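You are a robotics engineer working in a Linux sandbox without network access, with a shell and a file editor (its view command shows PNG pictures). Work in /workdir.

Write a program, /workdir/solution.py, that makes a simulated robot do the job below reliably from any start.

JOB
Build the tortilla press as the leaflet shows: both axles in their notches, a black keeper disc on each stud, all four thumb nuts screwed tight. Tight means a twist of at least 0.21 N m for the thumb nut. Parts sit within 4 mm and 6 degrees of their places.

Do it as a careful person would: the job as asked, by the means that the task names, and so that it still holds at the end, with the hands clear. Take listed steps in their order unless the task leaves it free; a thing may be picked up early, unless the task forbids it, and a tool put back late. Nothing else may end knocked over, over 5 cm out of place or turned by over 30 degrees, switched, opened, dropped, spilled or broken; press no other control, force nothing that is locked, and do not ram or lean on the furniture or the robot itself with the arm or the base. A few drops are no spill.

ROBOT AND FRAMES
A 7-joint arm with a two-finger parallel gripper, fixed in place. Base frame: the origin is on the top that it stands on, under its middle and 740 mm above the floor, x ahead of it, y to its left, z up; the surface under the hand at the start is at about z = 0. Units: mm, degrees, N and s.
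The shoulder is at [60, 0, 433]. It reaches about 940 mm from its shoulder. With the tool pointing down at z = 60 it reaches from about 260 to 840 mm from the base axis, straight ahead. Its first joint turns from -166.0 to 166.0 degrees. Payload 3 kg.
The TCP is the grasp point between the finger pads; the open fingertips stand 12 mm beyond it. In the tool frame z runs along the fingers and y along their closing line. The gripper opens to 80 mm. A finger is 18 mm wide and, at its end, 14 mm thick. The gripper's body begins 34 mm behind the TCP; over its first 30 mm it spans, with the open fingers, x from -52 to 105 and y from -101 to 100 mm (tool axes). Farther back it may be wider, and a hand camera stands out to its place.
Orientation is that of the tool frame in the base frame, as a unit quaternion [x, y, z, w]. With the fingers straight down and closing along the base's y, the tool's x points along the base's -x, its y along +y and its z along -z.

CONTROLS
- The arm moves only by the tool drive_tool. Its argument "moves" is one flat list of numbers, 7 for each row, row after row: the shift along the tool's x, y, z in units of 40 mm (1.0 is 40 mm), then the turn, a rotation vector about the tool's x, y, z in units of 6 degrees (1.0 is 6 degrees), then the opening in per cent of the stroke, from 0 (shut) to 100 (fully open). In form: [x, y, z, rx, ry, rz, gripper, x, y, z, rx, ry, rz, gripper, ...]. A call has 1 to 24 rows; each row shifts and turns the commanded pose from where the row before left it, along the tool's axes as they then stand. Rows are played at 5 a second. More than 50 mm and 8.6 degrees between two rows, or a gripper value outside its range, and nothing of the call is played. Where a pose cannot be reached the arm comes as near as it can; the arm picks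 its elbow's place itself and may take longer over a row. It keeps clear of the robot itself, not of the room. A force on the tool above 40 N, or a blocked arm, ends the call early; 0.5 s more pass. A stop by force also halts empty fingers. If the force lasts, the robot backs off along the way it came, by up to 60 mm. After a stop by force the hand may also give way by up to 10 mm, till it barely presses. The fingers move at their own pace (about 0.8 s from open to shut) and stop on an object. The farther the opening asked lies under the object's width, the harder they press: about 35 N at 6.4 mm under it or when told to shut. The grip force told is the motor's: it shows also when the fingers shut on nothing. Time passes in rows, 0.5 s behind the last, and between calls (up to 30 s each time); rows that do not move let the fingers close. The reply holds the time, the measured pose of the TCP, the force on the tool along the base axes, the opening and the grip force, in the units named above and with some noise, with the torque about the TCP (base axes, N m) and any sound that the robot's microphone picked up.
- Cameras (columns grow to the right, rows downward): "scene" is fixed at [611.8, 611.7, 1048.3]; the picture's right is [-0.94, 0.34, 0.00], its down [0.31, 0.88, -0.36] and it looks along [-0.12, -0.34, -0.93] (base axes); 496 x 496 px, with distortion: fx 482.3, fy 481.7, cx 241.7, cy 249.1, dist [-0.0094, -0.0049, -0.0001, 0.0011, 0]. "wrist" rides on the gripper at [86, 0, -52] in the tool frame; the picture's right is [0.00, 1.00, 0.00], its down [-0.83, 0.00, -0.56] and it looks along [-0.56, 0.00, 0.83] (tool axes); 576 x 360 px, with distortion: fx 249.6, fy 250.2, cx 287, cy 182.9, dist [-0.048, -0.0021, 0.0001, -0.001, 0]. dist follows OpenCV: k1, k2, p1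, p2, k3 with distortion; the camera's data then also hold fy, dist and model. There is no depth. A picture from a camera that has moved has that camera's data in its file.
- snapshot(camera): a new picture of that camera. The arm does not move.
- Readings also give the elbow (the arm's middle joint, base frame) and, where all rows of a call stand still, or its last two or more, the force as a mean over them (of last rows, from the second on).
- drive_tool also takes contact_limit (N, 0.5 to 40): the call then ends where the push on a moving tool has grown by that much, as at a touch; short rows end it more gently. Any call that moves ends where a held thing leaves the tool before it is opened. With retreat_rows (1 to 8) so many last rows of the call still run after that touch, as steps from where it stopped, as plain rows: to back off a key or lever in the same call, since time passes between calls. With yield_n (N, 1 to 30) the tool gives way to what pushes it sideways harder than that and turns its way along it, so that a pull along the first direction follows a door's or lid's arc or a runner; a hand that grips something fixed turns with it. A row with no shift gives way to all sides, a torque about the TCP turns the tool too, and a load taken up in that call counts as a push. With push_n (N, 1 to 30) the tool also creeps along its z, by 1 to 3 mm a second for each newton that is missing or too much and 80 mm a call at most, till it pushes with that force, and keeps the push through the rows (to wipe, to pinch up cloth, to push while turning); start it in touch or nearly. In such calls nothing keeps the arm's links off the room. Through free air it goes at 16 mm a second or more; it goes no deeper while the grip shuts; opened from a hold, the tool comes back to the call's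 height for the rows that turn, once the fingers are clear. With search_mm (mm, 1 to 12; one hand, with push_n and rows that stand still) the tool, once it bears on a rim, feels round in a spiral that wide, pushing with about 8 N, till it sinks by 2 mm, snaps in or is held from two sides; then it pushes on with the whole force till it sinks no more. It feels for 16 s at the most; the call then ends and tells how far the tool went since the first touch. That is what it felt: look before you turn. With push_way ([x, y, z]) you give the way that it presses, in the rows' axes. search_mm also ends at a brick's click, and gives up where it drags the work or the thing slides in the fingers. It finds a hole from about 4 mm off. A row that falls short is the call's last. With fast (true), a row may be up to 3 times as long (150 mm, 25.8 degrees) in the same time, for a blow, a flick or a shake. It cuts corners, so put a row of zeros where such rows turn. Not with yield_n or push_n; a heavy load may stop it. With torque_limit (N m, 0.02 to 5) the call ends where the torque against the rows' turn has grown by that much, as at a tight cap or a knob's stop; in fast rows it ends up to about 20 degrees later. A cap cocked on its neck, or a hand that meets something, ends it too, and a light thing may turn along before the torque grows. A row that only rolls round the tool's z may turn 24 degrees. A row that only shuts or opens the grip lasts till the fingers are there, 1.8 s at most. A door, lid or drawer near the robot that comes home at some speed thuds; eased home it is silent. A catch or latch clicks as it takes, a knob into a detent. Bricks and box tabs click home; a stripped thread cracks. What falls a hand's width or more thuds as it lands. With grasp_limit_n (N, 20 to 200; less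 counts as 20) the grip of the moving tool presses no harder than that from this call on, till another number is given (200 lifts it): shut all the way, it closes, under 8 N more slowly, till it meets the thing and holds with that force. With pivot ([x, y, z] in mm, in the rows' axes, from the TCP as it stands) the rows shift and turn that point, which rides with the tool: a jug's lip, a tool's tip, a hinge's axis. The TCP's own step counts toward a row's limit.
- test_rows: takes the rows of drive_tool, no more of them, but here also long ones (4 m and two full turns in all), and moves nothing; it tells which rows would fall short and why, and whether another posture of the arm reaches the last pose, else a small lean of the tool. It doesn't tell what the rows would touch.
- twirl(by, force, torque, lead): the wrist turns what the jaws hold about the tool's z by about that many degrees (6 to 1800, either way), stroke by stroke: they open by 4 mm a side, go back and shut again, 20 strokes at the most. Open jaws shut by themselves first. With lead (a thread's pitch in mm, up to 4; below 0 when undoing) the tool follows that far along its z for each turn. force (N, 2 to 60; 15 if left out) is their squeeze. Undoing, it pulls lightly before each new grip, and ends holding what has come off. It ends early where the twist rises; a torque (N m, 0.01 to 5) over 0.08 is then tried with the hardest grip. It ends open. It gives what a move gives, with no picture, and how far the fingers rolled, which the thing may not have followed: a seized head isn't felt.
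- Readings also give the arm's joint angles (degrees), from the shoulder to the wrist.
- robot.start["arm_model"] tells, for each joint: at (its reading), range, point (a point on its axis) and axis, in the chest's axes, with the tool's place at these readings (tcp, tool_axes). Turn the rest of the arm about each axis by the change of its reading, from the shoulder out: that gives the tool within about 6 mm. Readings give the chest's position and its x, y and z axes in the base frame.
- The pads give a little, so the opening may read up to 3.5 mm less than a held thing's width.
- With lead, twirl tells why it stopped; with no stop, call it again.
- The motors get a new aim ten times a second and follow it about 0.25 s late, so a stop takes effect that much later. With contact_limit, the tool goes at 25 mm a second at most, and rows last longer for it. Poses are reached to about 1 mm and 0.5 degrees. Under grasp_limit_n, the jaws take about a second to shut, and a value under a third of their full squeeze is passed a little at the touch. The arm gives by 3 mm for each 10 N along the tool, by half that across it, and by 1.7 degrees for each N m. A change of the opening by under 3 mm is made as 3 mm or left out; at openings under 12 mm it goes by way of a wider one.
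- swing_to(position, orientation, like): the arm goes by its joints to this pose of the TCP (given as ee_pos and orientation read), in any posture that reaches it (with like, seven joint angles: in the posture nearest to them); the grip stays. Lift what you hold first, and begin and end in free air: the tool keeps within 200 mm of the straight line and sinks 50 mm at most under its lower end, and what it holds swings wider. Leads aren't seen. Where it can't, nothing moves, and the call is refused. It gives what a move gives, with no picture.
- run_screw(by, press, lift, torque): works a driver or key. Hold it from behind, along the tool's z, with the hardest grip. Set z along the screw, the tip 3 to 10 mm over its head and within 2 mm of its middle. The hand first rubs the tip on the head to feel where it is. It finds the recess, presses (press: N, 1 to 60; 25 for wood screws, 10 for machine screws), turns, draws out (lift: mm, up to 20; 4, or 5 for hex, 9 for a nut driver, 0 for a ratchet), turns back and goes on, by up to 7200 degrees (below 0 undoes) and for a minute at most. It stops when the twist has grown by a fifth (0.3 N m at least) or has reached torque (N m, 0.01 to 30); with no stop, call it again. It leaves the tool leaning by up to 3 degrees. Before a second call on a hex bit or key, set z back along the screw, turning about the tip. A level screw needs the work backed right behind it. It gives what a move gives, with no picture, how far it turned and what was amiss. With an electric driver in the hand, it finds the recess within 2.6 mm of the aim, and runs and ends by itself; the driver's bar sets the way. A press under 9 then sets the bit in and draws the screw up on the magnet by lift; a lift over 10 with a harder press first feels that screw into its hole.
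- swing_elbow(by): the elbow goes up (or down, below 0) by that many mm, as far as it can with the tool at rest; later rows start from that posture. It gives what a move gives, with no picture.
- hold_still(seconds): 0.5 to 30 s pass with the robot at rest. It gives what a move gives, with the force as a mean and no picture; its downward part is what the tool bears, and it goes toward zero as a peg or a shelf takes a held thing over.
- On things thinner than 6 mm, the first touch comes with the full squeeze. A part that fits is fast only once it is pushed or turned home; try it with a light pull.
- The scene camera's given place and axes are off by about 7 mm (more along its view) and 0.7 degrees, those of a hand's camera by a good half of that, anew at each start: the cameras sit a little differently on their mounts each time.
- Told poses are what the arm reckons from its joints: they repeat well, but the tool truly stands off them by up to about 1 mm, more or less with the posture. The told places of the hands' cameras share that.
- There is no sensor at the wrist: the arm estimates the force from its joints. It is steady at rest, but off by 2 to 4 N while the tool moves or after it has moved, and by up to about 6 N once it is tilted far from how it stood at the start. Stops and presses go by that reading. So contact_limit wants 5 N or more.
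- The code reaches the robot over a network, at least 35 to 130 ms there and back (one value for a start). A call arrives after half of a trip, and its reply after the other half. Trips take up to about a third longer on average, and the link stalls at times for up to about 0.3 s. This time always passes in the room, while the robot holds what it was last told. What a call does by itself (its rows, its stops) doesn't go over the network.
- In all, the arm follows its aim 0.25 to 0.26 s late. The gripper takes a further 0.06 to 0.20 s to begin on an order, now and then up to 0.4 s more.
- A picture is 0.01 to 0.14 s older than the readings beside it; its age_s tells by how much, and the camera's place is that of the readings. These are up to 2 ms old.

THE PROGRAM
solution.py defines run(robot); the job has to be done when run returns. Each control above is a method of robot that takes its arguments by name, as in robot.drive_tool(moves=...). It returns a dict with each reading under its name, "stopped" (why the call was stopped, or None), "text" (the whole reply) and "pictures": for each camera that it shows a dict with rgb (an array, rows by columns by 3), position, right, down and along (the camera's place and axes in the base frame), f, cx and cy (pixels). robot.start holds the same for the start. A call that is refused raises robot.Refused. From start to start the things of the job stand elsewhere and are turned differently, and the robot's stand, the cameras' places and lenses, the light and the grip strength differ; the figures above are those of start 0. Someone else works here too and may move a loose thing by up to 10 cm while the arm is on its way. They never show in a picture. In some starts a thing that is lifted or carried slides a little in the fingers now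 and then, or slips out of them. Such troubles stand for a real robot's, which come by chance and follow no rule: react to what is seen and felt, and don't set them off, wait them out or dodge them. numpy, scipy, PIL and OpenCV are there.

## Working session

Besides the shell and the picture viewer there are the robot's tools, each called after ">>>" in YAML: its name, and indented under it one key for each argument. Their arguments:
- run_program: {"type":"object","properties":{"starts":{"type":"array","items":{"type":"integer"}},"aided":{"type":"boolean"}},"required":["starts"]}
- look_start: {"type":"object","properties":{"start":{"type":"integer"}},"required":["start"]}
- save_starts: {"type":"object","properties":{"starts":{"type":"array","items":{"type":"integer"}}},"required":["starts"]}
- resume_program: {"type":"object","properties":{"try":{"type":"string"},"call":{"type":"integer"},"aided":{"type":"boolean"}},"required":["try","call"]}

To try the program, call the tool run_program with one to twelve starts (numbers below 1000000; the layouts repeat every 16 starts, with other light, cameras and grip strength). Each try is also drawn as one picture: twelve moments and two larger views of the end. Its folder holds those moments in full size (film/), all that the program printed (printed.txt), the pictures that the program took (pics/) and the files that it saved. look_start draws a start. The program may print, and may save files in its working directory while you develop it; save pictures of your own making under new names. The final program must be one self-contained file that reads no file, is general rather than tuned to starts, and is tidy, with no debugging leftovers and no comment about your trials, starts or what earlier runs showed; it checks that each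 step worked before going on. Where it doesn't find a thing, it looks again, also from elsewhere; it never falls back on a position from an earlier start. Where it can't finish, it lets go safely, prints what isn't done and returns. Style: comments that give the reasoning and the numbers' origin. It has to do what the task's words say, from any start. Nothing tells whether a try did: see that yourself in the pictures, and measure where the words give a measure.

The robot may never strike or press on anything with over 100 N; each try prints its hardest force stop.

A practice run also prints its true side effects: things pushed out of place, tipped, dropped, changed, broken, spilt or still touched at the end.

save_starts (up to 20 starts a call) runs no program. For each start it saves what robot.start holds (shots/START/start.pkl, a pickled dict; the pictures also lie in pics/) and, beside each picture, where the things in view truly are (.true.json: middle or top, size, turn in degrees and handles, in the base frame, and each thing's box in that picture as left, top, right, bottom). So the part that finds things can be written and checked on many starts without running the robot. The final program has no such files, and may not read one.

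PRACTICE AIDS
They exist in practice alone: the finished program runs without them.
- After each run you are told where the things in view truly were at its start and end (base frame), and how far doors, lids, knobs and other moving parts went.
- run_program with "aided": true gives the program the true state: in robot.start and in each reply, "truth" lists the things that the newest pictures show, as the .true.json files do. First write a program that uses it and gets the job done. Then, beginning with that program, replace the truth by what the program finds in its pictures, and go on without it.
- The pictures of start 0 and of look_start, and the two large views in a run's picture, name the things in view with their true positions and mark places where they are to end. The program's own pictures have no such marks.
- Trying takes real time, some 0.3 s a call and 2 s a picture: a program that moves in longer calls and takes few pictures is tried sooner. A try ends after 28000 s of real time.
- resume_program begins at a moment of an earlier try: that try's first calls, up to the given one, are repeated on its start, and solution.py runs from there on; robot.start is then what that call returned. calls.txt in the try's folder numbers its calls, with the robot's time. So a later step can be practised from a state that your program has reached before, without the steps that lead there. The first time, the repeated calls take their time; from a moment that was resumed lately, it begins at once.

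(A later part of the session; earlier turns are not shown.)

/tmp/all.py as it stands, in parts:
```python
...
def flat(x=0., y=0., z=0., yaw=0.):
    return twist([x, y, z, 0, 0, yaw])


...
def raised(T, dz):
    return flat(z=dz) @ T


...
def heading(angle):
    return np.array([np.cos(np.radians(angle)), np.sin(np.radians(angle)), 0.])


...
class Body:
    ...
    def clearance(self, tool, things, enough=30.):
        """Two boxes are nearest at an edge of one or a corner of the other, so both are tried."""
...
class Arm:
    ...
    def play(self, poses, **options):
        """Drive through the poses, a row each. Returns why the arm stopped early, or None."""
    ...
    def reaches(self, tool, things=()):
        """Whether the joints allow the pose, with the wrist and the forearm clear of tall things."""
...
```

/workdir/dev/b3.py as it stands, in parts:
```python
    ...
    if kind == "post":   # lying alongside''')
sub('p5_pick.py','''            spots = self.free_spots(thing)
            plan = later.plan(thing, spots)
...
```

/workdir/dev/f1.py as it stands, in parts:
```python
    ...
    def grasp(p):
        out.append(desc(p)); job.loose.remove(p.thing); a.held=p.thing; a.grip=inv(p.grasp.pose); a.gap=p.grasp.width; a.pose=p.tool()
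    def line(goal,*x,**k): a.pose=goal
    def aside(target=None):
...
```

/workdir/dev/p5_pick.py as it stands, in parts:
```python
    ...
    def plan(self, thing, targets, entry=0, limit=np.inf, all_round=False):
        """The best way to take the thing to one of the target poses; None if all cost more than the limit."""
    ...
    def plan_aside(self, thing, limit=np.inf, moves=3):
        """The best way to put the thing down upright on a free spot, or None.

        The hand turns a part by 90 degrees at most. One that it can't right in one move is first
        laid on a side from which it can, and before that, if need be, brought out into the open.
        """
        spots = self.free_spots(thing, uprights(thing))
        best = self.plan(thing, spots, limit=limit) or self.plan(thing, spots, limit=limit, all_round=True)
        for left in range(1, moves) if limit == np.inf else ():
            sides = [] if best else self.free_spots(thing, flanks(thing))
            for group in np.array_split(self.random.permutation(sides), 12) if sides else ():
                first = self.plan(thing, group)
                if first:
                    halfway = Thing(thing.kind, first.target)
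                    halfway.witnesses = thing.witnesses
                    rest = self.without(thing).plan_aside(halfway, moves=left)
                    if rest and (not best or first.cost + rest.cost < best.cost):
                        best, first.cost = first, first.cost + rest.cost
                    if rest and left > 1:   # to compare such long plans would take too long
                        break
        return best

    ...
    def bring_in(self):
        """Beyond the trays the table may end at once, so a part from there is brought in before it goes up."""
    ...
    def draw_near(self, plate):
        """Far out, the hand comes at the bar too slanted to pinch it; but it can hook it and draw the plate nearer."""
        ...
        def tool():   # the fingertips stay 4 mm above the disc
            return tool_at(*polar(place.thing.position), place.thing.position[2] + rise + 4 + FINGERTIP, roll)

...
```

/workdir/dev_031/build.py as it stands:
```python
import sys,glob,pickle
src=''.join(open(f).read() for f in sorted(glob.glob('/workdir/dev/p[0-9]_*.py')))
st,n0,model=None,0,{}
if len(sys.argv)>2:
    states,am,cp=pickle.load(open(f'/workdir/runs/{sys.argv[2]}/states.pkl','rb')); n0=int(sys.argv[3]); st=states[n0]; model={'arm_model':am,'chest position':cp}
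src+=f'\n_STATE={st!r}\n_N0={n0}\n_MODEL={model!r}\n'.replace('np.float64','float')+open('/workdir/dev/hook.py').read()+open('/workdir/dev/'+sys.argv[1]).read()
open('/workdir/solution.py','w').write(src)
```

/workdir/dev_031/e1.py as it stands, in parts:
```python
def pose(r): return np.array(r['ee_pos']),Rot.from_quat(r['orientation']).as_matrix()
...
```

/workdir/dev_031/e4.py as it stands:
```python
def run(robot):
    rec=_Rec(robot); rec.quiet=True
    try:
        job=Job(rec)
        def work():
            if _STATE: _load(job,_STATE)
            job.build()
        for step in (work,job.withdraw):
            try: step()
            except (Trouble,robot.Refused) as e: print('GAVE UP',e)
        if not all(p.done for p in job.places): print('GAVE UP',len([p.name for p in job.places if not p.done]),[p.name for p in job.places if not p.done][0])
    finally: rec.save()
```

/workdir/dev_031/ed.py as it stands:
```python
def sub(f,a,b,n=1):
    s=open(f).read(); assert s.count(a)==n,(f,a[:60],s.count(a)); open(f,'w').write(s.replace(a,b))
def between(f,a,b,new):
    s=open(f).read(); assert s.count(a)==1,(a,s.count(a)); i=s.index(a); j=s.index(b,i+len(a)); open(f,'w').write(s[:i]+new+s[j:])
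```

```bash
cd /workdir/dev; export OMP_NUM_THREADS=1 OPENBLAS_NUM_THREADS=1; cat > b4.py <<'E'
from ed import *
sub('p5_pick.py','''        best = self.plan(thing, spots, limit=limit) or self.plan(thing, spots, limit=limit, all_round=True)
''','''        best = self.plan(thing, spots, limit=limit)
        if not best or thing.shape.drum and not thing.witnesses:
            best = self.plan(thing, spots, limit=best.cost if best else limit, all_round=True) or best
''')
sub('f1.py','''a.gap=p.grasp.width; a.pose=p.tool()
''','''a.gap=p.grasp.width; a.pose=raised(p.tool(),25); job.bring_in()
    a.play=lambda poses,**k: out.append('in%d%s'%(20*len(poses),(poses[-1][:2,3]-a.pose[:2,3]).round().astype(int).tolist() if poses else ''))
''')
E
python b4.py; (timeout 550 python f1.py 0 1 2 3 4 5 6 7 > /tmp/f1a.txt 2>&1 &) ; timeout 500 python f1.py 8 9 10 11 12 13 14 15; sleep 30; cat /tmp/f1a.txt
```

```text
8 | yoke12t10L hook22 plate1 post4 post8t10 lever9 disc5 disc5 disc3 disc3 nut6 in100[100, 0] nut6 nut6 in100[0, -100] nut8 in100[0, -100] 21s
9 | yoke13t20L hook18 plate3s5 post3 in60[60, 0] post4 in40[0, -40] lever10 disc4 disc4 disc2 disc18(c5) nut6 nut6 in100[0, -100] nut8 nut22 38s
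10 | yoke10t10L plate12t30s-5 post3 post15s20 in100[0, 100] lever1 disc4 disc4 disc11(c5) disc15(c5)t10 nut6 nut6 in100[0, -100] nut11t10 nut14(c5) 22s
  early disc [407.0, 241.0, 0.0] inf
11 disc20(c2)t10 ->[166, 479] | yoke16t10s-10 hook28 plate5s10 post7L post9s-10 lever2 disc4 disc4 disc2 in100[0, -100] disc2 nut6 nut8 nut16t20 nut26(c4) 53s
12 | yoke13t20L plate14t30 post3 post18s-20 in40[40, 0] lever10t30 disc4 disc4 disc8t10 disc15(c6)t10 nut6 nut6 nut6 in100[0, -100] nut8 18s
13 | yoke8L plate5t10s5 post3 post7t20 lever10 disc4 disc5 disc4 disc8t10 in0 nut6 in20[0, -20] nut6 nut8 nut14(c5) 16s
14 | yoke7L hook27 plate6s10 post4 post10t20 lever8t30 disc5 disc5 disc3 disc8t10 nut6 nut6 nut6 nut6 in100[-71, -71] 30s
15 | yoke8L plate6t20 post4 post12L lever10 disc4 disc4 disc2 disc4 nut6 nut6 in100[0, -100] nut8 nut18(c3) 18s
0 | yoke8L plate8t10s10 post3 post5t10 lever10 disc4 disc4 disc2 disc12(c4) nut6 nut6 in100[0, -100] nut6 nut6 17s
1 | yoke8L plate10t20s-10 post3 post4 lever1 disc4 disc4 disc2 in100[100, 0] disc7t10 nut6 nut6 in20[0, -20] nut10 in80[0, -80] nut12 15s
2 | yoke8L hook32 plate8t10s10 post3 in40[40, 0] post4 lever10 disc4 disc4 disc3 disc3 nut6 nut6 in80[0, -80] nut8 nut12 in40[0, 40] 22s
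3 | yoke8L hook27 plate8t10s10 post6t10 post3 lever9t30 disc4 disc4 disc2 in100[0, -100] disc22(c2) nut6 nut6 in20[0, -20] nut8 in0 nut18(c3) in100[0, -100] 38s
  early nut [340.0, 269.0, 0.0] inf
4 nut24(c5)t11s5 ->[139, 420] | yoke9L plate8t10s10 post3 post26(c2)t10s5L in0 ->[731, 244] post3 lever10t30 disc4 disc4 disc2 disc19(c3)t10 nut6 nut6 nut6 in100[0, -100] nut15 37s
5 | yoke8L hook36 plate5s10 post3 post7t10 lever10 disc4 disc4 disc3 disc8t10 nut6 nut6 nut6 in20[0, -20] nut7 25s
6 | yoke8L hook31 plate3s5 post3 post12L lever9t30 disc4 disc4 disc2 disc3 nut6 nut6 in20[0, -20] nut6 in100[0, -100] nut27t40 31s
7 | yoke8L plate8t20s5 post7L post13w20 lever2 disc4 in60[-60, 0] disc4 disc2 disc7 nut6 nut6 nut6 in100[-100, 0] nut8 18s
```

```bash
cd /workdir/dev; export OMP_NUM_THREADS=1 OPENBLAS_NUM_THREADS=1; cat > b5.py <<'E'
from ed import *
between('p5_pick.py','''    def bring_in(self):''','''    def draw_near(''','''    def bring_in(self):
        """Beyond the trays the table may end at once, so what could roll off there is brought in before it goes up."""
        arm, bench, things = self.arm, self.bench(), self.things()
        here, body = arm.pose[:2, 3], arm.body()

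        def depth(spot):
            return cv2.pointPolygonTest(bench, spot.tolist(), True)

        def free(tool):
            return body.clearance(tool, things) > 12 and arm.reaches(tool, things)

        if arm.held.shape.drum and depth(here) < 0:
            inward = max((heading(a) for a in range(0, 360, 15)), key=lambda way: depth(here + 10 * way[:2]))
            arm.play(list(itertools.takewhile(free, (flat(*d * inward) @ arm.pose for d in range(20, 101, 20)))))

''')
E
python b5.py; python final.py /tmp/fin.py; awk 'length>120' /tmp/fin.py; python -m pyflakes /tmp/fin.py 2>&1 | head; python f1.py 12; python build.py e4.py
```

```text
python3.13: No module named pyflakes
12 | yoke13t20L plate14t30 post3 post18s-20 lever10t30 disc4 disc4 disc8t10 disc15(c6)t10 nut6 nut6 nut6 in100[0, -100] nut8 18s
```

>>> run_program:
  starts: [105,106,107,108,109,111,113,115,116,118,124,132]

```text
start 105: the program ran to its end; ended at 1626 s after 475 calls; force stops 0; side effects: none; picture: runs/032_start105/film.png
truly, at the start (base frame, mm): press base middle [519.0, 273.0, 59.0], turned -179.0 degrees; hinge yoke middle [887.0, 168.0, 17.0], turned 64.0 degrees; top plate middle [834.0, 313.0, 26.0], turned 176.0 degrees; lever post middle [553.0, 442.0, 32.0], turned 96.0 degrees; lever post middle [25.0, 403.0, 32.0], turned 136.0 degrees; press lever middle [120.0, 278.0, 15.0], turned -90.0 degrees; keeper disc middle [297.0, 175.0, 9.0], turned -30.0 degrees; keeper disc middle [250.0, 246.0, 9.0], turned 180.0 degrees; keeper disc middle [343.0, 307.0, 9.0], turned -33.0 degrees; keeper disc middle [250.0, 318.0, 9.0], turned 180.0 degrees; thumb nut middle [315.0, 419.0, 12.0], turned 126.0 degrees; thumb nut middle [437.0, 407.0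, 8.0], turned -52.0 degrees; thumb nut middle [245.0, 463.0, 8.0], turned 135.0 degrees; thumb nut middle [197.0, 297.0, 12.0], turned 173.0 degrees; small parts tray middle [220.0, 276.0, 5.0], turned -180.0 degrees; tortilla press leaflet middle [501.0, -38.0, 133.0], turned -177.0 degrees
truly, at the end (base frame, mm): press base middle [516.0, 272.0, 59.0], turned -179.0 degrees; hinge yoke middle [619.0, 273.0, 49.0], turned 1.0 degrees; top plate middle [533.0, 272.0, 58.0], turned -179.0 degrees; lever post middle [412.0, 233.0, 64.0], turned -179.0 degrees; lever post middle [412.0, 307.0, 64.0], turned 0.0 degrees; press lever middle [508.0, 271.0, 91.0], turned -179.0 degrees; keeper disc middle [412.0, 315.0, 100.0], turned 1.0 degrees; keeper disc middle [621.0, 208.0, 66.0], turned -74.0 degrees; keeper disc middle [412.0, 226.0, 100.0], turned 49.0 degrees; keeper disc middle [619.0, 339.0, 66.0], turned -149.0 degrees; thumb nut middle [413.0, 226.0, 112.0], turned 86.0 degrees; thumb nut middle [412.0, 314.0, 112.0], turned -107.0 degrees; thumb nut middle [621.0, 207.0, 78.0], turned 79.0 degrees; thumb nut middle [619.0, 339.0, 78.0], turned 127.0 degrees; tortilla press leaflet middle [501.0, -38.0, 133.0], turned -177.0 degrees; large parts tray middle [831.0, 268.0, 5.0], turned 177.0 degrees

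start 106: the program ran to its end; ended at 1457 s after 457 calls; force stops 0; side effects: none; picture: runs/032_start106/film.png
truly, at the start (base frame, mm): press base middle [537.0, 394.0, 59.0], turned 176.0 degrees; hinge yoke middle [854.0, 252.0, 17.0], turned -91.0 degrees; top plate middle [801.0, 386.0, 26.0], turned 88.0 degrees; lever post middle [334.0, 437.0, 36.0], turned -92.0 degrees; lever post middle [280.0, 162.0, 32.0], turned 87.0 degrees; press lever middle [120.0, 378.0, 15.0], turned -90.0 degrees; keeper disc middle [228.0, 513.0, 9.0], turned 81.0 degrees; keeper disc middle [271.0, 343.0, 9.0], turned 86.0 degrees; keeper disc middle [557.0, 247.0, 5.0], turned -47.0 degrees; keeper disc middle [250.0, 418.0, 9.0], turned 180.0 degrees; thumb nut middle [465.0, 244.0, 8.0], turned 147.0 degrees; thumb nut middle [277.0, 570.0, 8.0], turned -83.0 degrees; thumb nut middle [459.0, 533.0, 8.0], turned 151.0 degrees; thumb nut middle [195.0, 409.0, 12.0], turned -175.0 degrees; small parts tray middle [220.0, 376.0, 5.0], turned -180.0 degrees; tortilla press leaflet middle [537.0, 78.0, 133.0], turned -180.0 degrees
truly, at the end (base frame, mm): press base middle [537.0, 393.0, 59.0], turned 176.0 degrees; hinge yoke middle [640.0, 385.0, 49.0], turned 176.0 degrees; top plate middle [554.0, 392.0, 58.0], turned 176.0 degrees; lever post middle [436.0, 438.0, 64.0], turned -4.0 degrees; lever post middle [430.0, 365.0, 64.0], turned 176.0 degrees; press lever middle [529.0, 394.0, 91.0], turned 176.0 degrees; keeper disc middle [437.0, 445.0, 100.0], turned 77.0 degrees; keeper disc middle [635.0, 320.0, 66.0], turned 119.0 degrees; keeper disc middle [430.0, 358.0, 100.0], turned 114.0 degrees; keeper disc middle [645.0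, 451.0, 66.0], turned -79.0 degrees; thumb nut middle [430.0, 357.0, 112.0], turned 114.0 degrees; thumb nut middle [636.0, 320.0, 78.0], turned -116.0 degrees; thumb nut middle [436.0, 445.0, 112.0], turned 106.0 degrees; thumb nut middle [646.0, 451.0, 78.0], turned -165.0 degrees; tortilla press leaflet middle [537.0, 78.0, 133.0], turned -180.0 degrees; large parts tray middle [856.0, 367.0, 5.0], turned 179.0 degrees
    the disc slipped out of the fingers

start 107: the program ran to its end; ended at 1488 s after 469 calls; force stops 0; side effects: none; picture: runs/032_start107/film.png
truly, at the start (base frame, mm): press base middle [480.0, 376.0, 59.0], turned 180.0 degrees; hinge yoke middle [768.0, 257.0, 17.0], turned -91.0 degrees; top plate middle [801.0, 426.0, 26.0], turned -174.0 degrees; lever post middle [368.0, 530.0, 32.0], turned -78.0 degrees; lever post middle [282.0, 289.0, 36.0], turned 35.0 degrees; press lever middle [70.0, 378.0, 15.0], turned -90.0 degrees; keeper disc middle [407.0, 241.0, 5.0], turned -126.0 degrees; keeper disc middle [196.0, 330.0, 9.0], turned -60.0 degrees; keeper disc middle [68.0, 561.0, 5.0], turned -177.0 degrees; keeper disc middle [219.0, 420.0, 9.0], turned 107.0 degrees; thumb nut middle [526.0, 503.0, 8.0], turned 133.0 degrees; thumb nut middle [432.0, 532.0, 8.0], turned 61.0 degrees; thumb nut middle [282.0, 230.0, 12.0], turned -173.0 degrees; thumb nut middle [138.0, 406.0, 12.0], turned 153.0 degrees; tortilla press leaflet middle [501.0, 88.0, 133.0], turned 179.0 degrees
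truly, at the end (base frame, mm): press base middle [479.0, 375.0, 59.0], turned 180.0 degrees; hinge yoke middle [582.0, 374.0, 49.0], turned 180.0 degrees; top plate middle [496.0, 375.0, 58.0], turned 180.0 degrees; lever post middle [375.0, 338.0, 64.0], turned 180.0 degrees; lever post middle [376.0, 412.0, 64.0], turned 0.0 degrees; press lever middle [471.0, 375.0, 91.0], turned 180.0 degrees; keeper disc middle [375.0, 332.0, 100.0], turned -128.0 degrees; keeper disc middle [583.0, 309.0, 66.0], turned 15.0 degrees; keeper disc middle [375.0, 420.0, 100.0], turned -165.0 degrees; keeper disc middle [583.0, 441.0, 66.0], turned 136.0 degrees; thumb nut middle [375.0, 419.0, 112.0], turned 138.0 degrees; thumb nut middle [583.0, 308.0, 78.0], turned 21.0 degrees; thumb nut middle [375.0, 331.0, 112.0], turned 176.0 degrees; thumb nut middle [583.0, 440.0, 78.0], turned 157.0 degrees; tortilla press leaflet middle [501.0, 88.0, 133.0], turned 179.0 degrees; large parts tray middle [802.0, 380.0, 5.0], turned -174.0 degrees
    the disc is not where it was
    the disc slipped out of the fingers

start 108: the program ran to its end; ended at 1345 s after 436 calls; force stops 0; side effects: none; picture: runs/032_start108/film.png
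truly, at the start (base frame, mm): press base middle [493.0, 332.0, 59.0], turned -179.0 degrees; hinge yoke middle [517.0, 186.0, 13.0], turned -103.0 degrees; top plate middle [825.0, 357.0, 26.0], turned 93.0 degrees; lever post middle [272.0, 217.0, 36.0], turned 38.0 degrees; lever post middle [-36.0, 274.0, 32.0], turned -95.0 degrees; press lever middle [70.0, 328.0, 15.0], turned -90.0 degrees; keeper disc middle [386.0, 185.0, 5.0], turned 27.0 degrees; keeper disc middle [200.0, 296.0, 9.0], turned -180.0 degrees; keeper disc middle [549.0, 472.0, 5.0], turned 70.0 degrees; keeper disc middle [212.0, 373.0, 9.0], turned -103.0 degrees; thumb nut middle [99.0, 520.0, 8.0], turned -91.0 degrees; thumb nut middle [436.0, 464.0, 8.0], turned 49.0 degrees; thumb nut middle [282.0, 409.0, 12.0], turned -6.0 degrees; thumb nut middle [130.0, 331.0, 12.0], turned 180.0 degrees; small parts tray middle [170.0, 326.0, 5.0], turned -180.0 degrees
truly, at the end (base frame, mm): press base middle [492.0, 331.0, 59.0], turned -179.0 degrees; hinge yoke middle [596.0, 333.0, 49.0], turned -179.0 degrees; top plate middle [509.0, 331.0, 58.0], turned -179.0 degrees; lever post middle [388.0, 365.0, 64.0], turned 1.0 degrees; lever post middle [389.0, 292.0, 64.0], turned -179.0 degrees; press lever middle [485.0, 330.0, 91.0], turned -179.0 degrees; keeper disc middle [390.0, 285.0, 100.0], turned 59.0 degrees; keeper disc middle [598.0, 266.0, 66.0], turned -103.0 degrees; keeper disc middle [388.0, 372.0, 100.0], turned 72.0 degrees; keeper disc middle [594.0, 399.0, 66.0], turned -72.0 degrees; thumb nut middle [598.0, 267.0, 78.0], turned -110.0 degrees; thumb nut middle [389.0, 284.0, 112.0], turned 26.0 degrees; thumb nut middle [388.0, 372.0, 112.0], turned 83.0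 degrees; thumb nut middle [595.0, 399.0, 78.0], turned -170.0 degrees; tortilla press leaflet middle [436.0, 28.0, 133.0], turned -180.0 degrees; large parts tray middle [800.0, 321.0, 5.0], turned -178.0 degrees

start 109: the program ran to its end; ended at 1565 s after 493 calls; force stops 0; side effects: none; picture: runs/032_start109/film.png
truly, at the start (base frame, mm): press base middle [431.0, 337.0, 59.0], turned -175.0 degrees; hinge yoke middle [792.0, 226.0, 17.0], turned -108.0 degrees; top plate middle [785.0, 362.0, 26.0], turned -178.0 degrees; lever post middle [234.0, 359.0, 36.0], turned -95.0 degrees; lever post middle [219.0, 438.0, 36.0], turned 119.0 degrees; press lever middle [19.0, 318.0, 15.0], turned -90.0 degrees; keeper disc middle [235.0, 237.0, 9.0], turned -37.0 degrees; keeper disc middle [150.0, 286.0, 9.0], turned -180.0 degrees; keeper disc middle [410.0, 481.0, 5.0], turned -124.0 degrees; keeper disc middle [149.0, 358.0, 9.0], turned -180.0 degrees; thumb nut middle [326.0, 493.0, 8.0], turned -33.0 degrees; thumb nut middle [420.0, 196.0, 8.0], turned 76.0 degrees; thumb nut middle [116.0, 455.0, 12.0], turned 168.0 degrees; thumb nut middle [79.0, 321.0, 12.0], turned -180.0 degrees; small parts tray middle [119.0, 316.0, 5.0], turned -180.0 degrees
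truly, at the end (base frame, mm): press base middle [430.0, 336.0, 59.0], turned -175.0 degrees; hinge yoke middle [533.0, 345.0, 49.0], turned -175.0 degrees; top plate middle [447.0, 339.0, 58.0], turned -175.0 degrees; lever post middle [330.0, 291.0, 64.0], turned -175.0 degrees; lever post middle [324.0, 364.0, 64.0], turned 5.0 degrees; press lever middle [422.0, 336.0, 91.0], turned -175.0 degrees; keeper disc middle [322.0, 371.0, 100.0], turned -122.0 degrees; keeper disc middle [540.0, 281.0, 66.0], turned 36.0 degrees; keeper disc middle [330.0, 284.0, 100.0], turned -102.0 degrees; keeper disc middle [527.0, 412.0, 66.0], turned -144.0 degrees; thumb nut middle [528.0, 412.0, 78.0], turned 129.0 degrees; thumb nut middle [323.0, 371.0, 112.0], turned -166.0 degrees; thumb nut middle [330.0, 283.0, 112.0], turned 148.0 degrees; thumb nut middle [540.0, 280.0, 78.0], turned -12.0 degrees; tortilla press leaflet middle [446.0, 7.0, 133.0], turned 172.0 degrees; small parts tray middle [119.0, 316.0, 5.0], turned -180.0 degrees

start 111: the program ran to its end; ended at 1517 s after 524 calls; force stops 0; side effects: none; picture: runs/032_start111/film.png
truly, at the start (base frame, mm): press base middle [542.0, 289.0, 59.0], turned 180.0 degrees; hinge yoke middle [867.0, 169.0, 17.0], turned -87.0 degrees; top plate middle [824.0, 321.0, 26.0], turned -84.0 degrees; lever post middle [588.0, 146.0, 32.0], turned 9.0 degrees; lever post middle [457.0, 123.0, 32.0], turned -84.0 degrees; press lever middle [120.0, 278.0, 15.0], turned -90.0 degrees; keeper disc middle [247.0, 398.0, 9.0], turned 180.0 degrees; keeper disc middle [250.0, 246.0, 9.0], turned 180.0 degrees; keeper disc middle [640.0, 441.0, 5.0], turned 64.0 degrees; keeper disc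 middle [250.0, 318.0, 9.0], turned 180.0 degrees; thumb nut middle [468.0, 435.0, 8.0], turned 130.0 degrees; thumb nut middle [190.0, 459.0, 8.0], turned -19.0 degrees; thumb nut middle [357.0, 381.0, 12.0], turned -109.0 degrees; thumb nut middle [180.0, 281.0, 12.0], turned 180.0 degrees; tortilla press leaflet middle [522.0, -21.0, 133.0], turned -178.0 degrees
truly, at the end (base frame, mm): press base middle [541.0, 288.0, 59.0], turned -180.0 degrees; hinge yoke middle [644.0, 289.0, 49.0], turned 0.0 degrees; top plate middle [558.0, 289.0, 58.0], turned -180.0 degrees; lever post middle [437.0, 325.0, 64.0], turned 0.0 degrees; lever post middle [437.0, 252.0, 64.0], turned 180.0 degrees; press lever middle [533.0, 289.0, 91.0], turned 180.0 degrees; keeper disc middle [437.0, 333.0, 100.0], turned -180.0 degrees; keeper disc middle [645.0, 223.0, 66.0], turned -149.0 degrees; keeper disc middle [437.0, 245.0, 100.0], turned -72.0 degrees; keeper disc middle [644.0, 355.0, 66.0], turned -149.0 degrees; thumb nut middle [437.0, 332.0, 112.0], turned 88.0 degrees; thumb nut middle [645.0, 355.0, 78.0], turned -61.0 degrees; thumb nut middle [437.0, 244.0, 112.0], turned 90.0 degrees; thumb nut middle [645.0, 223.0, 78.0], turned 2.0 degrees; tortilla press leaflet middle [522.0, -21.0, 133.0], turned -178.0 degrees; large parts tray middle [862.0, 284.0, 5.0], turned -177.0 degrees
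    the post would not go into its place

start 113: the program ran to its end; ended at 1322 s after 438 calls; force stops 0; side effects: none; picture: runs/032_start113/film.png
truly, at the start (base frame, mm): press base middle [521.0, 381.0, 59.0], turned 179.0 degrees; hinge yoke middle [840.0, 261.0, 17.0], turned -90.0 degrees; top plate middle [786.0, 412.0, 26.0], turned 99.0 degrees; lever post middle [481.0, 241.0, 32.0], turned -99.0 degrees; lever post middle [295.0, 281.0, 36.0], turned 45.0 degrees; press lever middle [120.0, 378.0, 15.0], turned -90.0 degrees; keeper disc middle [442.0, 527.0, 5.0], turned -130.0 degrees; keeper disc middle [250.0, 346.0, 9.0], turned 180.0 degrees; keeper disc middle [23.0, 449.0, 5.0], turned -150.0 degrees; keeper disc middle [263.0, 414.0, 9.0], turned 57.0 degrees; thumb nut middle [595.0, 524.0, 8.0], turned -53.0 degrees; thumb nut middle [514.0, 543.0, 8.0], turned -78.0 degrees; thumb nut middle [288.0, 552.0, 8.0], turned -77.0 degrees; thumb nut middle [180.0, 381.0, 12.0], turned 180.0 degrees; tortilla press leaflet middle [559.0, 57.0, 133.0], turned 172.0 degrees; small parts tray middle [220.0, 376.0, 5.0], turned -180.0 degrees
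truly, at the end (base frame, mm): press base middle [519.0, 379.0, 59.0], turned 179.0 degrees; hinge yoke middle [622.0, 378.0, 49.0], turned 179.0 degrees; top plate middle [536.0, 378.0, 58.0], turned 180.0 degrees; lever post middle [415.0, 343.0, 64.0], turned 179.0 degrees; lever post middle [416.0, 417.0, 64.0], turned -1.0 degrees; press lever middle [512.0, 379.0, 91.0], turned 179.0 degrees; keeper disc middle [415.0, 337.0, 100.0], turned -161.0 degrees; keeper disc middle [623.0, 312.0, 66.0], turned -150.0 degrees; keeper disc middle [415.0, 425.0, 100.0], turned -60.0 degrees; keeper disc middle [623.0, 444.0, 66.0], turned 86.0 degrees; thumb nut middle [415.0, 337.0, 112.0], turned -67.0 degrees; thumb nut middle [622.0, 312.0, 78.0], turned 91.0 degrees; thumb nut middle [416.0, 425.0, 112.0], turned -105.0 degrees; thumb nut middle [624.0, 444.0, 78.0], turned -175.0 degrees; tortilla press leaflet middle [559.0, 57.0, 133.0], turned 172.0 degrees; large parts tray middle [838.0, 377.0, 5.0], turned -180.0 degrees

start 115: the program ran to its end; ended at 1603 s after 499 calls; force stops 0; side effects: none; picture: runs/032_start115/film.png
truly, at the start (base frame, mm): press base middle [536.0, 328.0, 59.0], turned 180.0 degrees; hinge yoke middle [836.0, 209.0, 17.0], turned -89.0 degrees; top plate middle [834.0, 369.0, 26.0], turned -179.0 degrees; lever post middle [579.0, 191.0, 32.0], turned 146.0 degrees; lever post middle [235.0, 241.0, 36.0], turned -83.0 degrees; press lever middle [118.0, 325.0, 15.0], turned -90.0 degrees; keeper disc middle [296.0, 506.0, 5.0], turned -154.0 degrees; keeper disc middle [248.0, 294.0, 9.0], turned -180.0 degrees; keeper disc middle [342.0, 439.0, 9.0], turned -4.0 degrees; keeper disc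 middle [248.0, 366.0, 9.0], turned -180.0 degrees; thumb nut middle [405.0, 485.0, 8.0], turned 7.0 degrees; thumb nut middle [500.0, 486.0, 8.0], turned -76.0 degrees; thumb nut middle [151.0, 493.0, 9.0], turned 120.0 degrees; thumb nut middle [178.0, 328.0, 12.0], turned -180.0 degrees; small parts tray middle [218.0, 323.0, 5.0], turned -180.0 degrees
truly, at the end (base frame, mm): press base middle [533.0, 326.0, 59.0], turned 179.0 degrees; hinge yoke middle [636.0, 325.0, 49.0], turned 180.0 degrees; top plate middle [550.0, 327.0, 58.0], turned 179.0 degrees; lever post middle [429.0, 290.0, 64.0], turned 179.0 degrees; lever post middle [430.0, 364.0, 64.0], turned -1.0 degrees; press lever middle [525.0, 326.0, 91.0], turned 179.0 degrees; keeper disc middle [430.0, 372.0, 100.0], turned -155.0 degrees; keeper disc middle [636.0, 260.0, 66.0], turned -75.0 degrees; keeper disc middle [429.0, 284.0, 100.0], turned 86.0 degrees; keeper disc middle [638.0, 391.0, 66.0], turned -150.0 degrees; thumb nut middle [636.0, 259.0, 78.0], turned 87.0 degrees; thumb nut middle [430.0, 371.0, 112.0], turned -100.0 degrees; thumb nut middle [429.0, 283.0, 112.0], turned -101.0 degrees; thumb nut middle [638.0, 391.0, 78.0], turned -124.0 degrees; tortilla press leaflet middle [472.0, 21.0, 133.0], turned -173.0 degrees; large parts tray middle [831.0, 323.0, 5.0], turned -179.0 degrees
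    the nut is not where it was

start 116: the program ran to its end; ended at 1541 s after 496 calls; force stops 0; side effects: none; picture: runs/032_start116/film.png
truly, at the start (base frame, mm): press base middle [485.0, 335.0, 59.0], turned -179.0 degrees; hinge yoke middle [790.0, 211.0, 17.0], turned -90.0 degrees; top plate middle [790.0, 371.0, 26.0], turned 180.0 degrees; lever post middle [277.0, 105.0, 32.0], turned -44.0 degrees; lever post middle [246.0, 204.0, 36.0], turned 128.0 degrees; press lever middle [70.0, 328.0, 15.0], turned -90.0 degrees; keeper disc middle [276.0, 326.0, 9.0], turned -149.0 degrees; keeper disc middle [192.0, 304.0, 9.0], turned 127.0 degrees; keeper disc middle [427.0, 180.0, 5.0], turned 82.0 degrees; keeper disc middle [200.0, 368.0, 9.0], turned 180.0 degrees; thumb nut middle [341.0, 270.0, 8.0], turned 2.0 degrees; thumb nut middle [192.0, 473.0, 12.0], turned -160.0 degrees; thumb nut middle [246.0, 512.0, 8.0], turned -85.0 degrees; thumb nut middle [130.0, 331.0, 12.0], turned 180.0 degrees; small parts tray middle [170.0, 326.0, 5.0], turned -180.0 degrees
truly, at the end (base frame, mm): press base middle [485.0, 334.0, 59.0], turned -179.0 degrees; hinge yoke middle [588.0, 336.0, 49.0], turned -179.0 degrees; top plate middle [501.0, 335.0, 58.0], turned -179.0 degrees; lever post middle [381.0, 296.0, 64.0], turned -179.0 degrees; lever post middle [380.0, 370.0, 64.0], turned 1.0 degrees; press lever middle [477.0, 335.0, 91.0], turned -179.0 degrees; keeper disc middle [590.0, 271.0, 66.0], turned -43.0 degrees; keeper disc middle [380.0, 377.0, 100.0], turned -156.0 degrees; keeper disc middle [381.0, 288.0, 100.0], turned -104.0 degrees; keeper disc middle [587.0, 403.0, 66.0], turned -149.0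 degrees; thumb nut middle [587.0, 402.0, 78.0], turned 10.0 degrees; thumb nut middle [381.0, 289.0, 112.0], turned -95.0 degrees; thumb nut middle [380.0, 377.0, 112.0], turned -105.0 degrees; thumb nut middle [590.0, 270.0, 78.0], turned 93.0 degrees; tortilla press leaflet middle [550.0, 30.0, 133.0], turned 178.0 degrees; large parts tray middle [790.0, 326.0, 5.0], turned 180.0 degrees
    the nut slipped out of the fingers

start 118: the program ran to its end; ended at 1970 s after 486 calls; force stops 0; side effects: none; picture: runs/032_start118/film.png
truly, at the start (base frame, mm): press base middle [480.0, 314.0, 59.0], turned -174.0 degrees; hinge yoke middle [798.0, 207.0, 17.0], turned -88.0 degrees; top plate middle [814.0, 371.0, 26.0], turned -122.0 degrees; lever post middle [226.0, 438.0, 36.0], turned 22.0 degrees; lever post middle [254.0, 271.0, 36.0], turned -8.0 degrees; press lever middle [70.0, 328.0, 15.0], turned -90.0 degrees; keeper disc middle [371.0, 474.0, 5.0], turned -23.0 degrees; keeper disc middle [200.0, 296.0, 9.0], turned 180.0 degrees; keeper disc middle [146.0, 418.0, 9.0], turned -176.0 degrees; keeper disc middle [200.0, 368.0, 9.0], turned 180.0 degrees; thumb nut middle [194.0, 217.0, 12.0], turned 129.0 degrees; thumb nut middle [433.0, 490.0, 8.0], turned 80.0 degrees; thumb nut middle [234.0, 515.0, 8.0], turned 6.0 degrees; thumb nut middle [130.0, 331.0, 12.0], turned 180.0 degrees; small parts tray middle [170.0, 326.0, 5.0], turned -180.0 degrees; tortilla press leaflet middle [495.0, 5.0, 133.0], turned -174.0 degrees
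truly, at the end (base frame, mm): press base middle [471.0, 311.0, 59.0], turned -175.0 degrees; hinge yoke middle [574.0, 319.0, 49.0], turned 5.0 degrees; top plate middle [488.0, 314.0, 58.0], turned -175.0 degrees; lever post middle [371.0, 266.0, 64.0], turned -175.0 degrees; lever post middle [365.0, 338.0, 64.0], turned 5.0 degrees; press lever middle [463.0, 310.0, 91.0], turned -175.0 degrees; keeper disc middle [371.0, 259.0, 100.0], turned 20.0 degrees; keeper disc middle [364.0, 346.0, 100.0], turned -100.0 degrees; keeper disc middle [570.0, 385.0, 66.0], turned -66.0 degrees; keeper disc middle [580.0, 254.0, 66.0], turned -146.0 degrees; thumb nut middle [372.0, 258.0, 112.0], turned 171.0 degrees; thumb nut middle [581.0, 254.0, 78.0], turned -178.0 degrees; thumb nut middle [364.0, 346.0, 112.0], turned -11.0 degrees; thumb nut middle [570.0, 385.0, 78.0], turned -168.0 degrees; tortilla press leaflet middle [495.0, 5.0, 133.0], turned -174.0 degrees; large parts tray middle [794.0, 322.0, 5.0], turned -178.0 degrees
    the nut is not down on its disc yet
    the nut slipped out of the fingers

start 124: the program ran to its end; ended at 1977 s after 670 calls; force stops 0; side effects: none; picture: runs/032_start124/film.png
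truly, at the start (base frame, mm): press base middle [493.0, 332.0, 59.0], turned -179.0 degrees; hinge yoke middle [517.0, 186.0, 13.0], turned -103.0 degrees; top plate middle [825.0, 357.0, 26.0], turned 93.0 degrees; lever post middle [272.0, 217.0, 36.0], turned 38.0 degrees; lever post middle [-36.0, 274.0, 32.0], turned -95.0 degrees; press lever middle [70.0, 328.0, 15.0], turned -90.0 degrees; keeper disc middle [386.0, 185.0, 5.0], turned 27.0 degrees; keeper disc middle [200.0, 296.0, 9.0], turned -180.0 degrees; keeper disc middle [549.0, 472.0, 5.0], turned 70.0 degrees; keeper disc middle [212.0, 373.0, 9.0], turned -103.0 degrees; thumb nut middle [99.0, 520.0, 8.0], turned -91.0 degrees; thumb nut middle [436.0, 464.0, 8.0], turned 49.0 degrees; thumb nut middle [282.0, 409.0, 12.0], turned -6.0 degrees; thumb nut middle [130.0, 331.0, 12.0], turned 180.0 degrees; small parts tray middle [170.0, 326.0, 5.0], turned -180.0 degrees
truly, at the end (base frame, mm): press base middle [492.0, 331.0, 59.0], turned -179.0 degrees; hinge yoke middle [595.0, 332.0, 49.0], turned -179.0 degrees; top plate middle [509.0, 330.0, 58.0], turned -179.0 degrees; lever post middle [387.0, 366.0, 64.0], turned 1.0 degrees; lever post middle [389.0, 292.0, 64.0], turned -179.0 degrees; press lever middle [484.0, 331.0, 91.0], turned -179.0 degrees; keeper disc middle [387.0, 373.0, 100.0], turned 59.0 degrees; keeper disc middle [594.0, 398.0, 66.0], turned -104.0 degrees; keeper disc middle [597.0, 267.0, 66.0], turned 74.0 degrees; keeper disc middle [388.0, 286.0, 100.0], turned 150.0 degrees; thumb nut middle [597.0, 266.0, 78.0], turned -113.0 degrees; thumb nut middle [388.0, 285.0, 112.0], turned 25.0 degrees; thumb nut middle [387.0, 373.0, 112.0], turned 54.0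 degrees; thumb nut middle [594.0, 398.0, 78.0], turned -173.0 degrees; tortilla press leaflet middle [436.0, 28.0, 133.0], turned -180.0 degrees; large parts tray middle [800.0, 321.0, 5.0], turned -178.0 degrees
    the post slipped out of the fingers
    the disc slipped out of the fingers
    the disc would not go into its place

start 132: the program ran to its end; ended at 1561 s after 490 calls; force stops 0; side effects: none; picture: runs/032_start132/film.png
truly, at the start (base frame, mm): press base middle [485.0, 335.0, 59.0], turned -179.0 degrees; hinge yoke middle [790.0, 211.0, 17.0], turned -90.0 degrees; top plate middle [790.0, 371.0, 26.0], turned 180.0 degrees; lever post middle [277.0, 105.0, 32.0], turned -44.0 degrees; lever post middle [246.0, 204.0, 36.0], turned 128.0 degrees; press lever middle [70.0, 328.0, 15.0], turned -90.0 degrees; keeper disc middle [276.0, 326.0, 9.0], turned -149.0 degrees; keeper disc middle [192.0, 304.0, 9.0], turned 127.0 degrees; keeper disc middle [427.0, 180.0, 5.0], turned 82.0 degrees; keeper disc middle [200.0, 368.0, 9.0], turned 180.0 degrees; thumb nut middle [341.0, 270.0, 8.0], turned 2.0 degrees; thumb nut middle [192.0, 473.0, 12.0], turned -160.0 degrees; thumb nut middle [246.0, 512.0, 8.0], turned -85.0 degrees; thumb nut middle [130.0, 331.0, 12.0], turned 180.0 degrees; small parts tray middle [170.0, 326.0, 5.0], turned -180.0 degrees
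truly, at the end (base frame, mm): press base middle [483.0, 335.0, 59.0], turned -179.0 degrees; hinge yoke middle [587.0, 338.0, 49.0], turned -179.0 degrees; top plate middle [500.0, 336.0, 58.0], turned -179.0 degrees; lever post middle [380.0, 296.0, 64.0], turned -179.0 degrees; lever post middle [379.0, 369.0, 64.0], turned 1.0 degrees; press lever middle [476.0, 335.0, 91.0], turned -179.0 degrees; keeper disc middle [589.0, 272.0, 66.0], turned -43.0 degrees; keeper disc middle [379.0, 376.0, 100.0], turned -156.0 degrees; keeper disc middle [381.0, 288.0, 100.0], turned -112.0 degrees; keeper disc middle [585.0, 404.0, 66.0], turned -149.0 degrees; thumb nut middle [589.0, 271.0, 78.0], turned 4.0 degrees; thumb nut middle [380.0, 289.0, 112.0], turned -97.0 degrees; thumb nut middle [378.0, 377.0, 112.0], turned -110.0 degrees; thumb nut middle [586.0, 403.0, 78.0], turned -176.0 degrees; tortilla press leaflet middle [549.0, 29.0, 133.0], turned 179.0 degrees; large parts tray middle [790.0, 326.0, 5.0], turned -180.0 degrees
```

```bash
cd /workdir/runs; head -c 3800 032_start132/debug.txt; echo; echo ======; grep -n "not down" -B14 -A12 032_start118/debug.txt | cut -c1-170
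```

```text
[0]   calibrated [0.61, 0.91]
  untangled [49.0, 4.0, -0.0, 121.0, 0.0, 55.0, 101.0]
  untangled [24.0, 5.0, 4.0, 120.0, 16.0, 59.0, -109.0]
  calibrated [0.6, 0.9]
  tray [791.0, 326.0, 0.0] 0.77
  tray [171.0, 326.0, 0.0] 0.86
  tray [791.0, 325.0, 0.0] 0.86
  tray [171.0, 326.0, 0.0] 0.84
[32] [32]   early nut [341.0, 270.0, 0.0] inf
  plan nut cost 24.3 open 42 [-2.0, 0.0, 17.0, -16.0, 1.0, 175.0] [5.0, 0.0, 0.0] tilt 11
  take [340.8, 269.3, 0.0] 0.3 score 0.91 last 0.82 tilt 0.0
  gap 29.3 37.4 [0.0, 0.2, -0.3, 0.1, 0.2, 0.1]
  grip [1.1, -0.1, -1.1, -0.8, 1.1, -0.1] 0.67 2 29.3
  grip [-0.3, 0.0, 0.1, -0.7, 0.7, -0.1] 0.70 2 29.3
  stop stopped in row 11: the force on the tool changed by as much as was asked; the commanded pose now lie 29.3
  lowered [0.1, -0.4, -1.4, -0.5, 0.3, 0.0] h 1.4 [1.0, 0.6, 2.0]
[47] hinge yoke
[47]   plan yoke cost 10.1 open 63 [0.0, 58.0, 23.0, 0.0, 10.0, 0.0] [0.0, -0.0, 0.0] tilt 10
  take [790.2, 210.7, 4.0] 89.9 score 0.82 last 0.90 tilt 0.0
  gap 52.8 37.0 [0.0, 0.5, -0.2, -0.2, -0.4, -0.0]
  grip [0.3, 0.1, -0.3, -0.1, 0.3, -0.5] 0.76 2 52.8
  grip [0.1, 0.1, 0.2, 0.2, -0.0, 0.2] 0.84 2 52.8
  base [0.0, 0.0, -0.2, -0.0, 0.0, -0.1] 0.88 0.89
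  grip [0.1, 0.0, -0.0, -0.0, 0.0, -0.0] 0.85 2 52.8
[67]   stop stopped in row 12: the force on the tool changed by as much as was asked; the commanded pose now lie 52.8
  lowered [0.4, 0.3, -0.4, 0.2, 0.2, -0.2] h 0.5 [-0.3, -2.5, 1.5]
[71]   base [0.0, 0.1, 0.0, -0.0, -0.0, 0.1] 0.91 0.90
  placed [-0.1, 0.7, -0.2, 0.1, 0.6, 0.0] 0.77
[73] top plate
[73]   plan plate cost 7.5 open 38 [8.0, 1.0, 37.0, -20.0, -12.0, -90.0] [0.0, 0.0, -0.0] tilt 21
  take [790.9, 370.5, 4.1] -180.0 score 0.78 last 0.82 tilt 0.2
  plan plate cost 0.1 open 36 [8.0, 0.0, 34.0, 0.0, 0.0, -90.0] [0.0, 0.0, 0.0] tilt 0
  take [748.0, 361.2, 4.0] 178.2 score 0.77 last 0.87 tilt 0.2
  gap 25.8 37.2 [-0.1, 0.1, -0.8, 0.1, 0.3, 0.0]
  grip [-0.2, 0.3, -0.2, -0.3, 0.1, 0.0] 0.80 2 25.8
  grip [0.0, -0.0, 0.0, -0.1, 0.0, 0.0] 0.81 2 25.8
  base [0.8, 0.1, 0.2, -0.0, 0.0, 0.1] 0.78 0.78
  grip [-0.0, 0.0, 0.0, 0.1, -0.0, -0.0] 0.79 2 25.8
[95]   stop stopped in row 24: the force on the tool changed by as much as was asked; the commanded pose now lie 25.8
  lowered [0.0, -0.2, 0.3, -0.1, 0.1, 0.1] h -0.3 [-1.0, -1.6, -3.1]
[98]   base [0.2, 0.2, -0.2, -0.0, -0.0, -0.1] 0.75 0.75
  placed [0.1, -0.1, -0.1, -0.2, -0.7, 0.0] 0.86
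[100] lever post 1
[100]   plan post cost 3.3 open 42 [0.0, 2.0, 57.0, 0.0, 0.0, 90.0] [0.0, 0.0, 0.0] tilt 0
  take [246.2, 203.6, 4.0] 128.2 score 0.80 last 0.83 tilt 0.0
  gap 31.9 36.9 [-0.6, -0.6, -0.3, -0.3, -0.2, -0.1]
  grip [0.3, 0.1, -0.9, -0.5, -0.7, -0.3] 0.71 2 31.9
  grip [-0.2, 0.1, 0.3, 0.1, 0.2, 0.0] 0.77 2 31.9
  base [-0.8, -0.6, -0.7, -0.0, -0.1, -0.0] 0.74 0.74
  grip [-0.1, 0.0, 0.0, 0.0, 0.1, 0.0] 0.73 2 31.9
[115]   stop stopped in row 18: the force on the tool changed by as much as was asked; the commanded pose now lie 31.9
  lowered [0.3, 0.1, -4.8, 0.0, 0.1, 0.0] h 4.8 [-0.5, -1.0, -0.1]
  rocked [0.3, 0.3, -0.6, 0.0, 0.1, -0.3] [-3.4, -1.7, 6.9]
[120]   base [0.6, 0.4, 0.6, 0.0, -0.1, 0.1] 0.73 0.73
  placed [-0.0, -2.3, 1.6, -1.2, 0.4, 0.2] 0.77
[122] lever post 2
[122]   plan post cost 21.4 open 58 [0.0, 0.0, 57.0, 0.0, -10.0, 0.0] [5.0, 0.0, 0.0] tilt 11
  take [277.3, 105.0, 0.1] -44.0 score 0.75 last 0.86 tilt 0.0
  gap 45.8 37.2 [-0.2, -0.4, -1.0, -0.5, 0.2, -0.1]
  grip [1.3, 0.1, -2.2, -1.3, -1.7, 0.5] 0.76 2 45.8
  grip [-1.2, 0.0, 0.9, 0.1, 1.8, -0.1] 0.79 2 45.8
  stop stopped in row 13: the force on the tool changed by as much as was asked; the commanded pose now lie 45.8
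  lowered [-0.6, -0.8, -0.4, 0.0, 0.5, -0.5] h 0.5 [-1.9, -1.7, 2.3]
  plan post cost 3.3 open 42 [0.0, 2.0, 57.0, 0.0, 0.0, -90.0] [0.0, 0.0, 0.0] til
======
125-  gap 28.6 27.1 [-0.0, 0.6, 0.4, 0.2, 0.1, -0.3]
126-  grip [-0.3, -0.0, 0.2, -0.2, 0.2, -0.0] 0.77 2 28.6
127-  grip [0.2, -0.0, -0.1, -0.2, 0.1, 0.0] 0.74 2 28.6
128-  base [-0.2, 1.6, 1.6, -0.0, -0.0, 0.4] 0.52 0.52
129-  grip [0.1, 0.0, -0.1, 0.1, 0.2, -0.0] 0.75 2 28.6
130-[246]   stop stopped in row 11: the force on the tool changed by as much as was asked; the commanded pose now lie 28.6
131-  lowered [-0.3, -0.2, -7.1, 0.0, 0.2, -0.2] h 7.1 [0.5, -1.0, -1.9]
132-[249]   base [0.3, -0.7, 0.2, 0.0, -0.0, -0.5] 0.49 0.49
133-  twirled h 4.2 None 1030.0 7
134-  twirled h 1.3 None 900.0 6
135-  twirled h 1.9 None 900.0 6
136-  twirled h 4.5 None 900.0 6
137-  base [-0.7, -2.4, -2.3, 0.0, -0.0, 0.2] 0.38 0.55
138-  placed [-0.0, 0.1, 1.2, -0.2, -0.3, 0.0] 0.78
139:    the nut is not down on its disc yet
140-[268]   base [0.1, -0.8, 0.2, 0.0, 0.0, -0.1] 0.49 0.42
141-  twirled h 1.9 the twist at the wrist rose to the torque asked for 131.0 4
142-  base [0.1, 0.0, 0.0, 0.0, 0.0, -0.1] 0.47 0.47
143-  placed [-0.0, 0.3, 1.2, -0.6, -0.5, -0.0] 0.81
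144-[278] thumb nut on short stud 2
145-[278]   plan nut cost 6.3 open 40 [0.0, 0.0, 18.0, 0.0, 0.0, -45.0] [0.0, 0.0, -0.0] tilt 0
146-  take [431.9, 490.3, 0.0] 0.4 score 0.77 last 0.75 tilt 0.0
147-  gap 29.3 27.1 [-0.1, 0.1, -0.6, -0.3, 0.2, 0.1]
148-  grip [0.3, 0.0, -0.2, 0.5, 0.8, -0.0] 0.75 2 29.3
149-  grip [0.4, -0.0, -0.2, -0.3, -0.0, 0.0] 0.75 2 29.3
150-  base [0.1, -1.1, 1.3, -0.0, -0.0, -0.1] 0.64 0.64
151-  grip [-0.6, 0.0, 0.4, -0.0, -0.4, -0.0] 0.78 2 29.3
--
188-  grip [-0.9, -0.0, -0.3, 0.1, -0.8, 0.0] 0.74 2 28.6
189-  grip [-0.2, 0.0, 0.2, -0.0, 0.2, -0.0] 0.76 2 28.6
190-  base [0.7, -1.0, 0.2, 0.0, -0.0, 0.6] 0.48 0.48
191-  grip [0.1, -0.0, -0.1, 0.0, -0.2, 0.0] 0.74 2 28.6
192-[392]   stop stopped in row 10: the force on the tool changed by as much as was asked; the commanded pose now lie 28.6
193-  lowered [6.1, 0.5, -6.7, 0.2, -0.5, -0.2] h 9.1 [1.2, -2.3, 0.6]
194-  rocked [4.5, -0.3, -4.5, 0.2, -0.3, 0.1] [0.6, 0.1, 2.5]
195-[396]   base [-0.4, 1.5, -0.6, 0.0, 0.1, -0.3] 0.70 0.70
196-  twirled h 2.0 None 1050.0 7
197-  twirled h -2.7 None 900.0 6
198-  twirled h -0.8 None 513.0 9
199-  twirled h 5.5 None 779.0 7
200-  base [3.9, 1.7, -0.3, 0.0, 0.1, -0.4] 0.74 0.73
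201-  placed [0.0, 0.2, -0.8, -0.3, -0.1, 0.0] 0.83
202:    the nut is not down on its disc yet
203-[415]   base [0.1, 0.2, 0.5, -0.0, 0.1, -0.1] 0.69 0.69
204-  twirled h 2.3 None 570.0 9
205-  twirled h 5.8 None 637.0 9
206-  twirled h 6.1 None 659.0 7
207-  twirled h 5.4 the twist at the wrist rose to the torque asked for 356.0 6
208-  base [4.2, 1.9, -0.5, -0.0, 0.0, -0.3] 0.73 0.73
209-  placed [-0.1, 0.2, -0.4, -0.6, -0.4, 0.0] 0.86
210-[438] [438] [438] [438] [438] [438] [438] [438] [438] [438] [438]   base [0.1, 0.6, 0.4, -0.0, -0.0, -0.3] 0.58 0.58
211-  tighten 28.8 26.7 0.21 turned 45 None
212-[452] [452]   base [0.2, 0.5, 0.4, -0.0, -0.0, 0.3] 0.57 0.57
213-  tighten 28.8 27.3 0.23 turned 44 None
214-[461] [461]   base [-0.5, -0.6, -0.9, 0.0, -0.0, 0.0] 0.68 0.68
```

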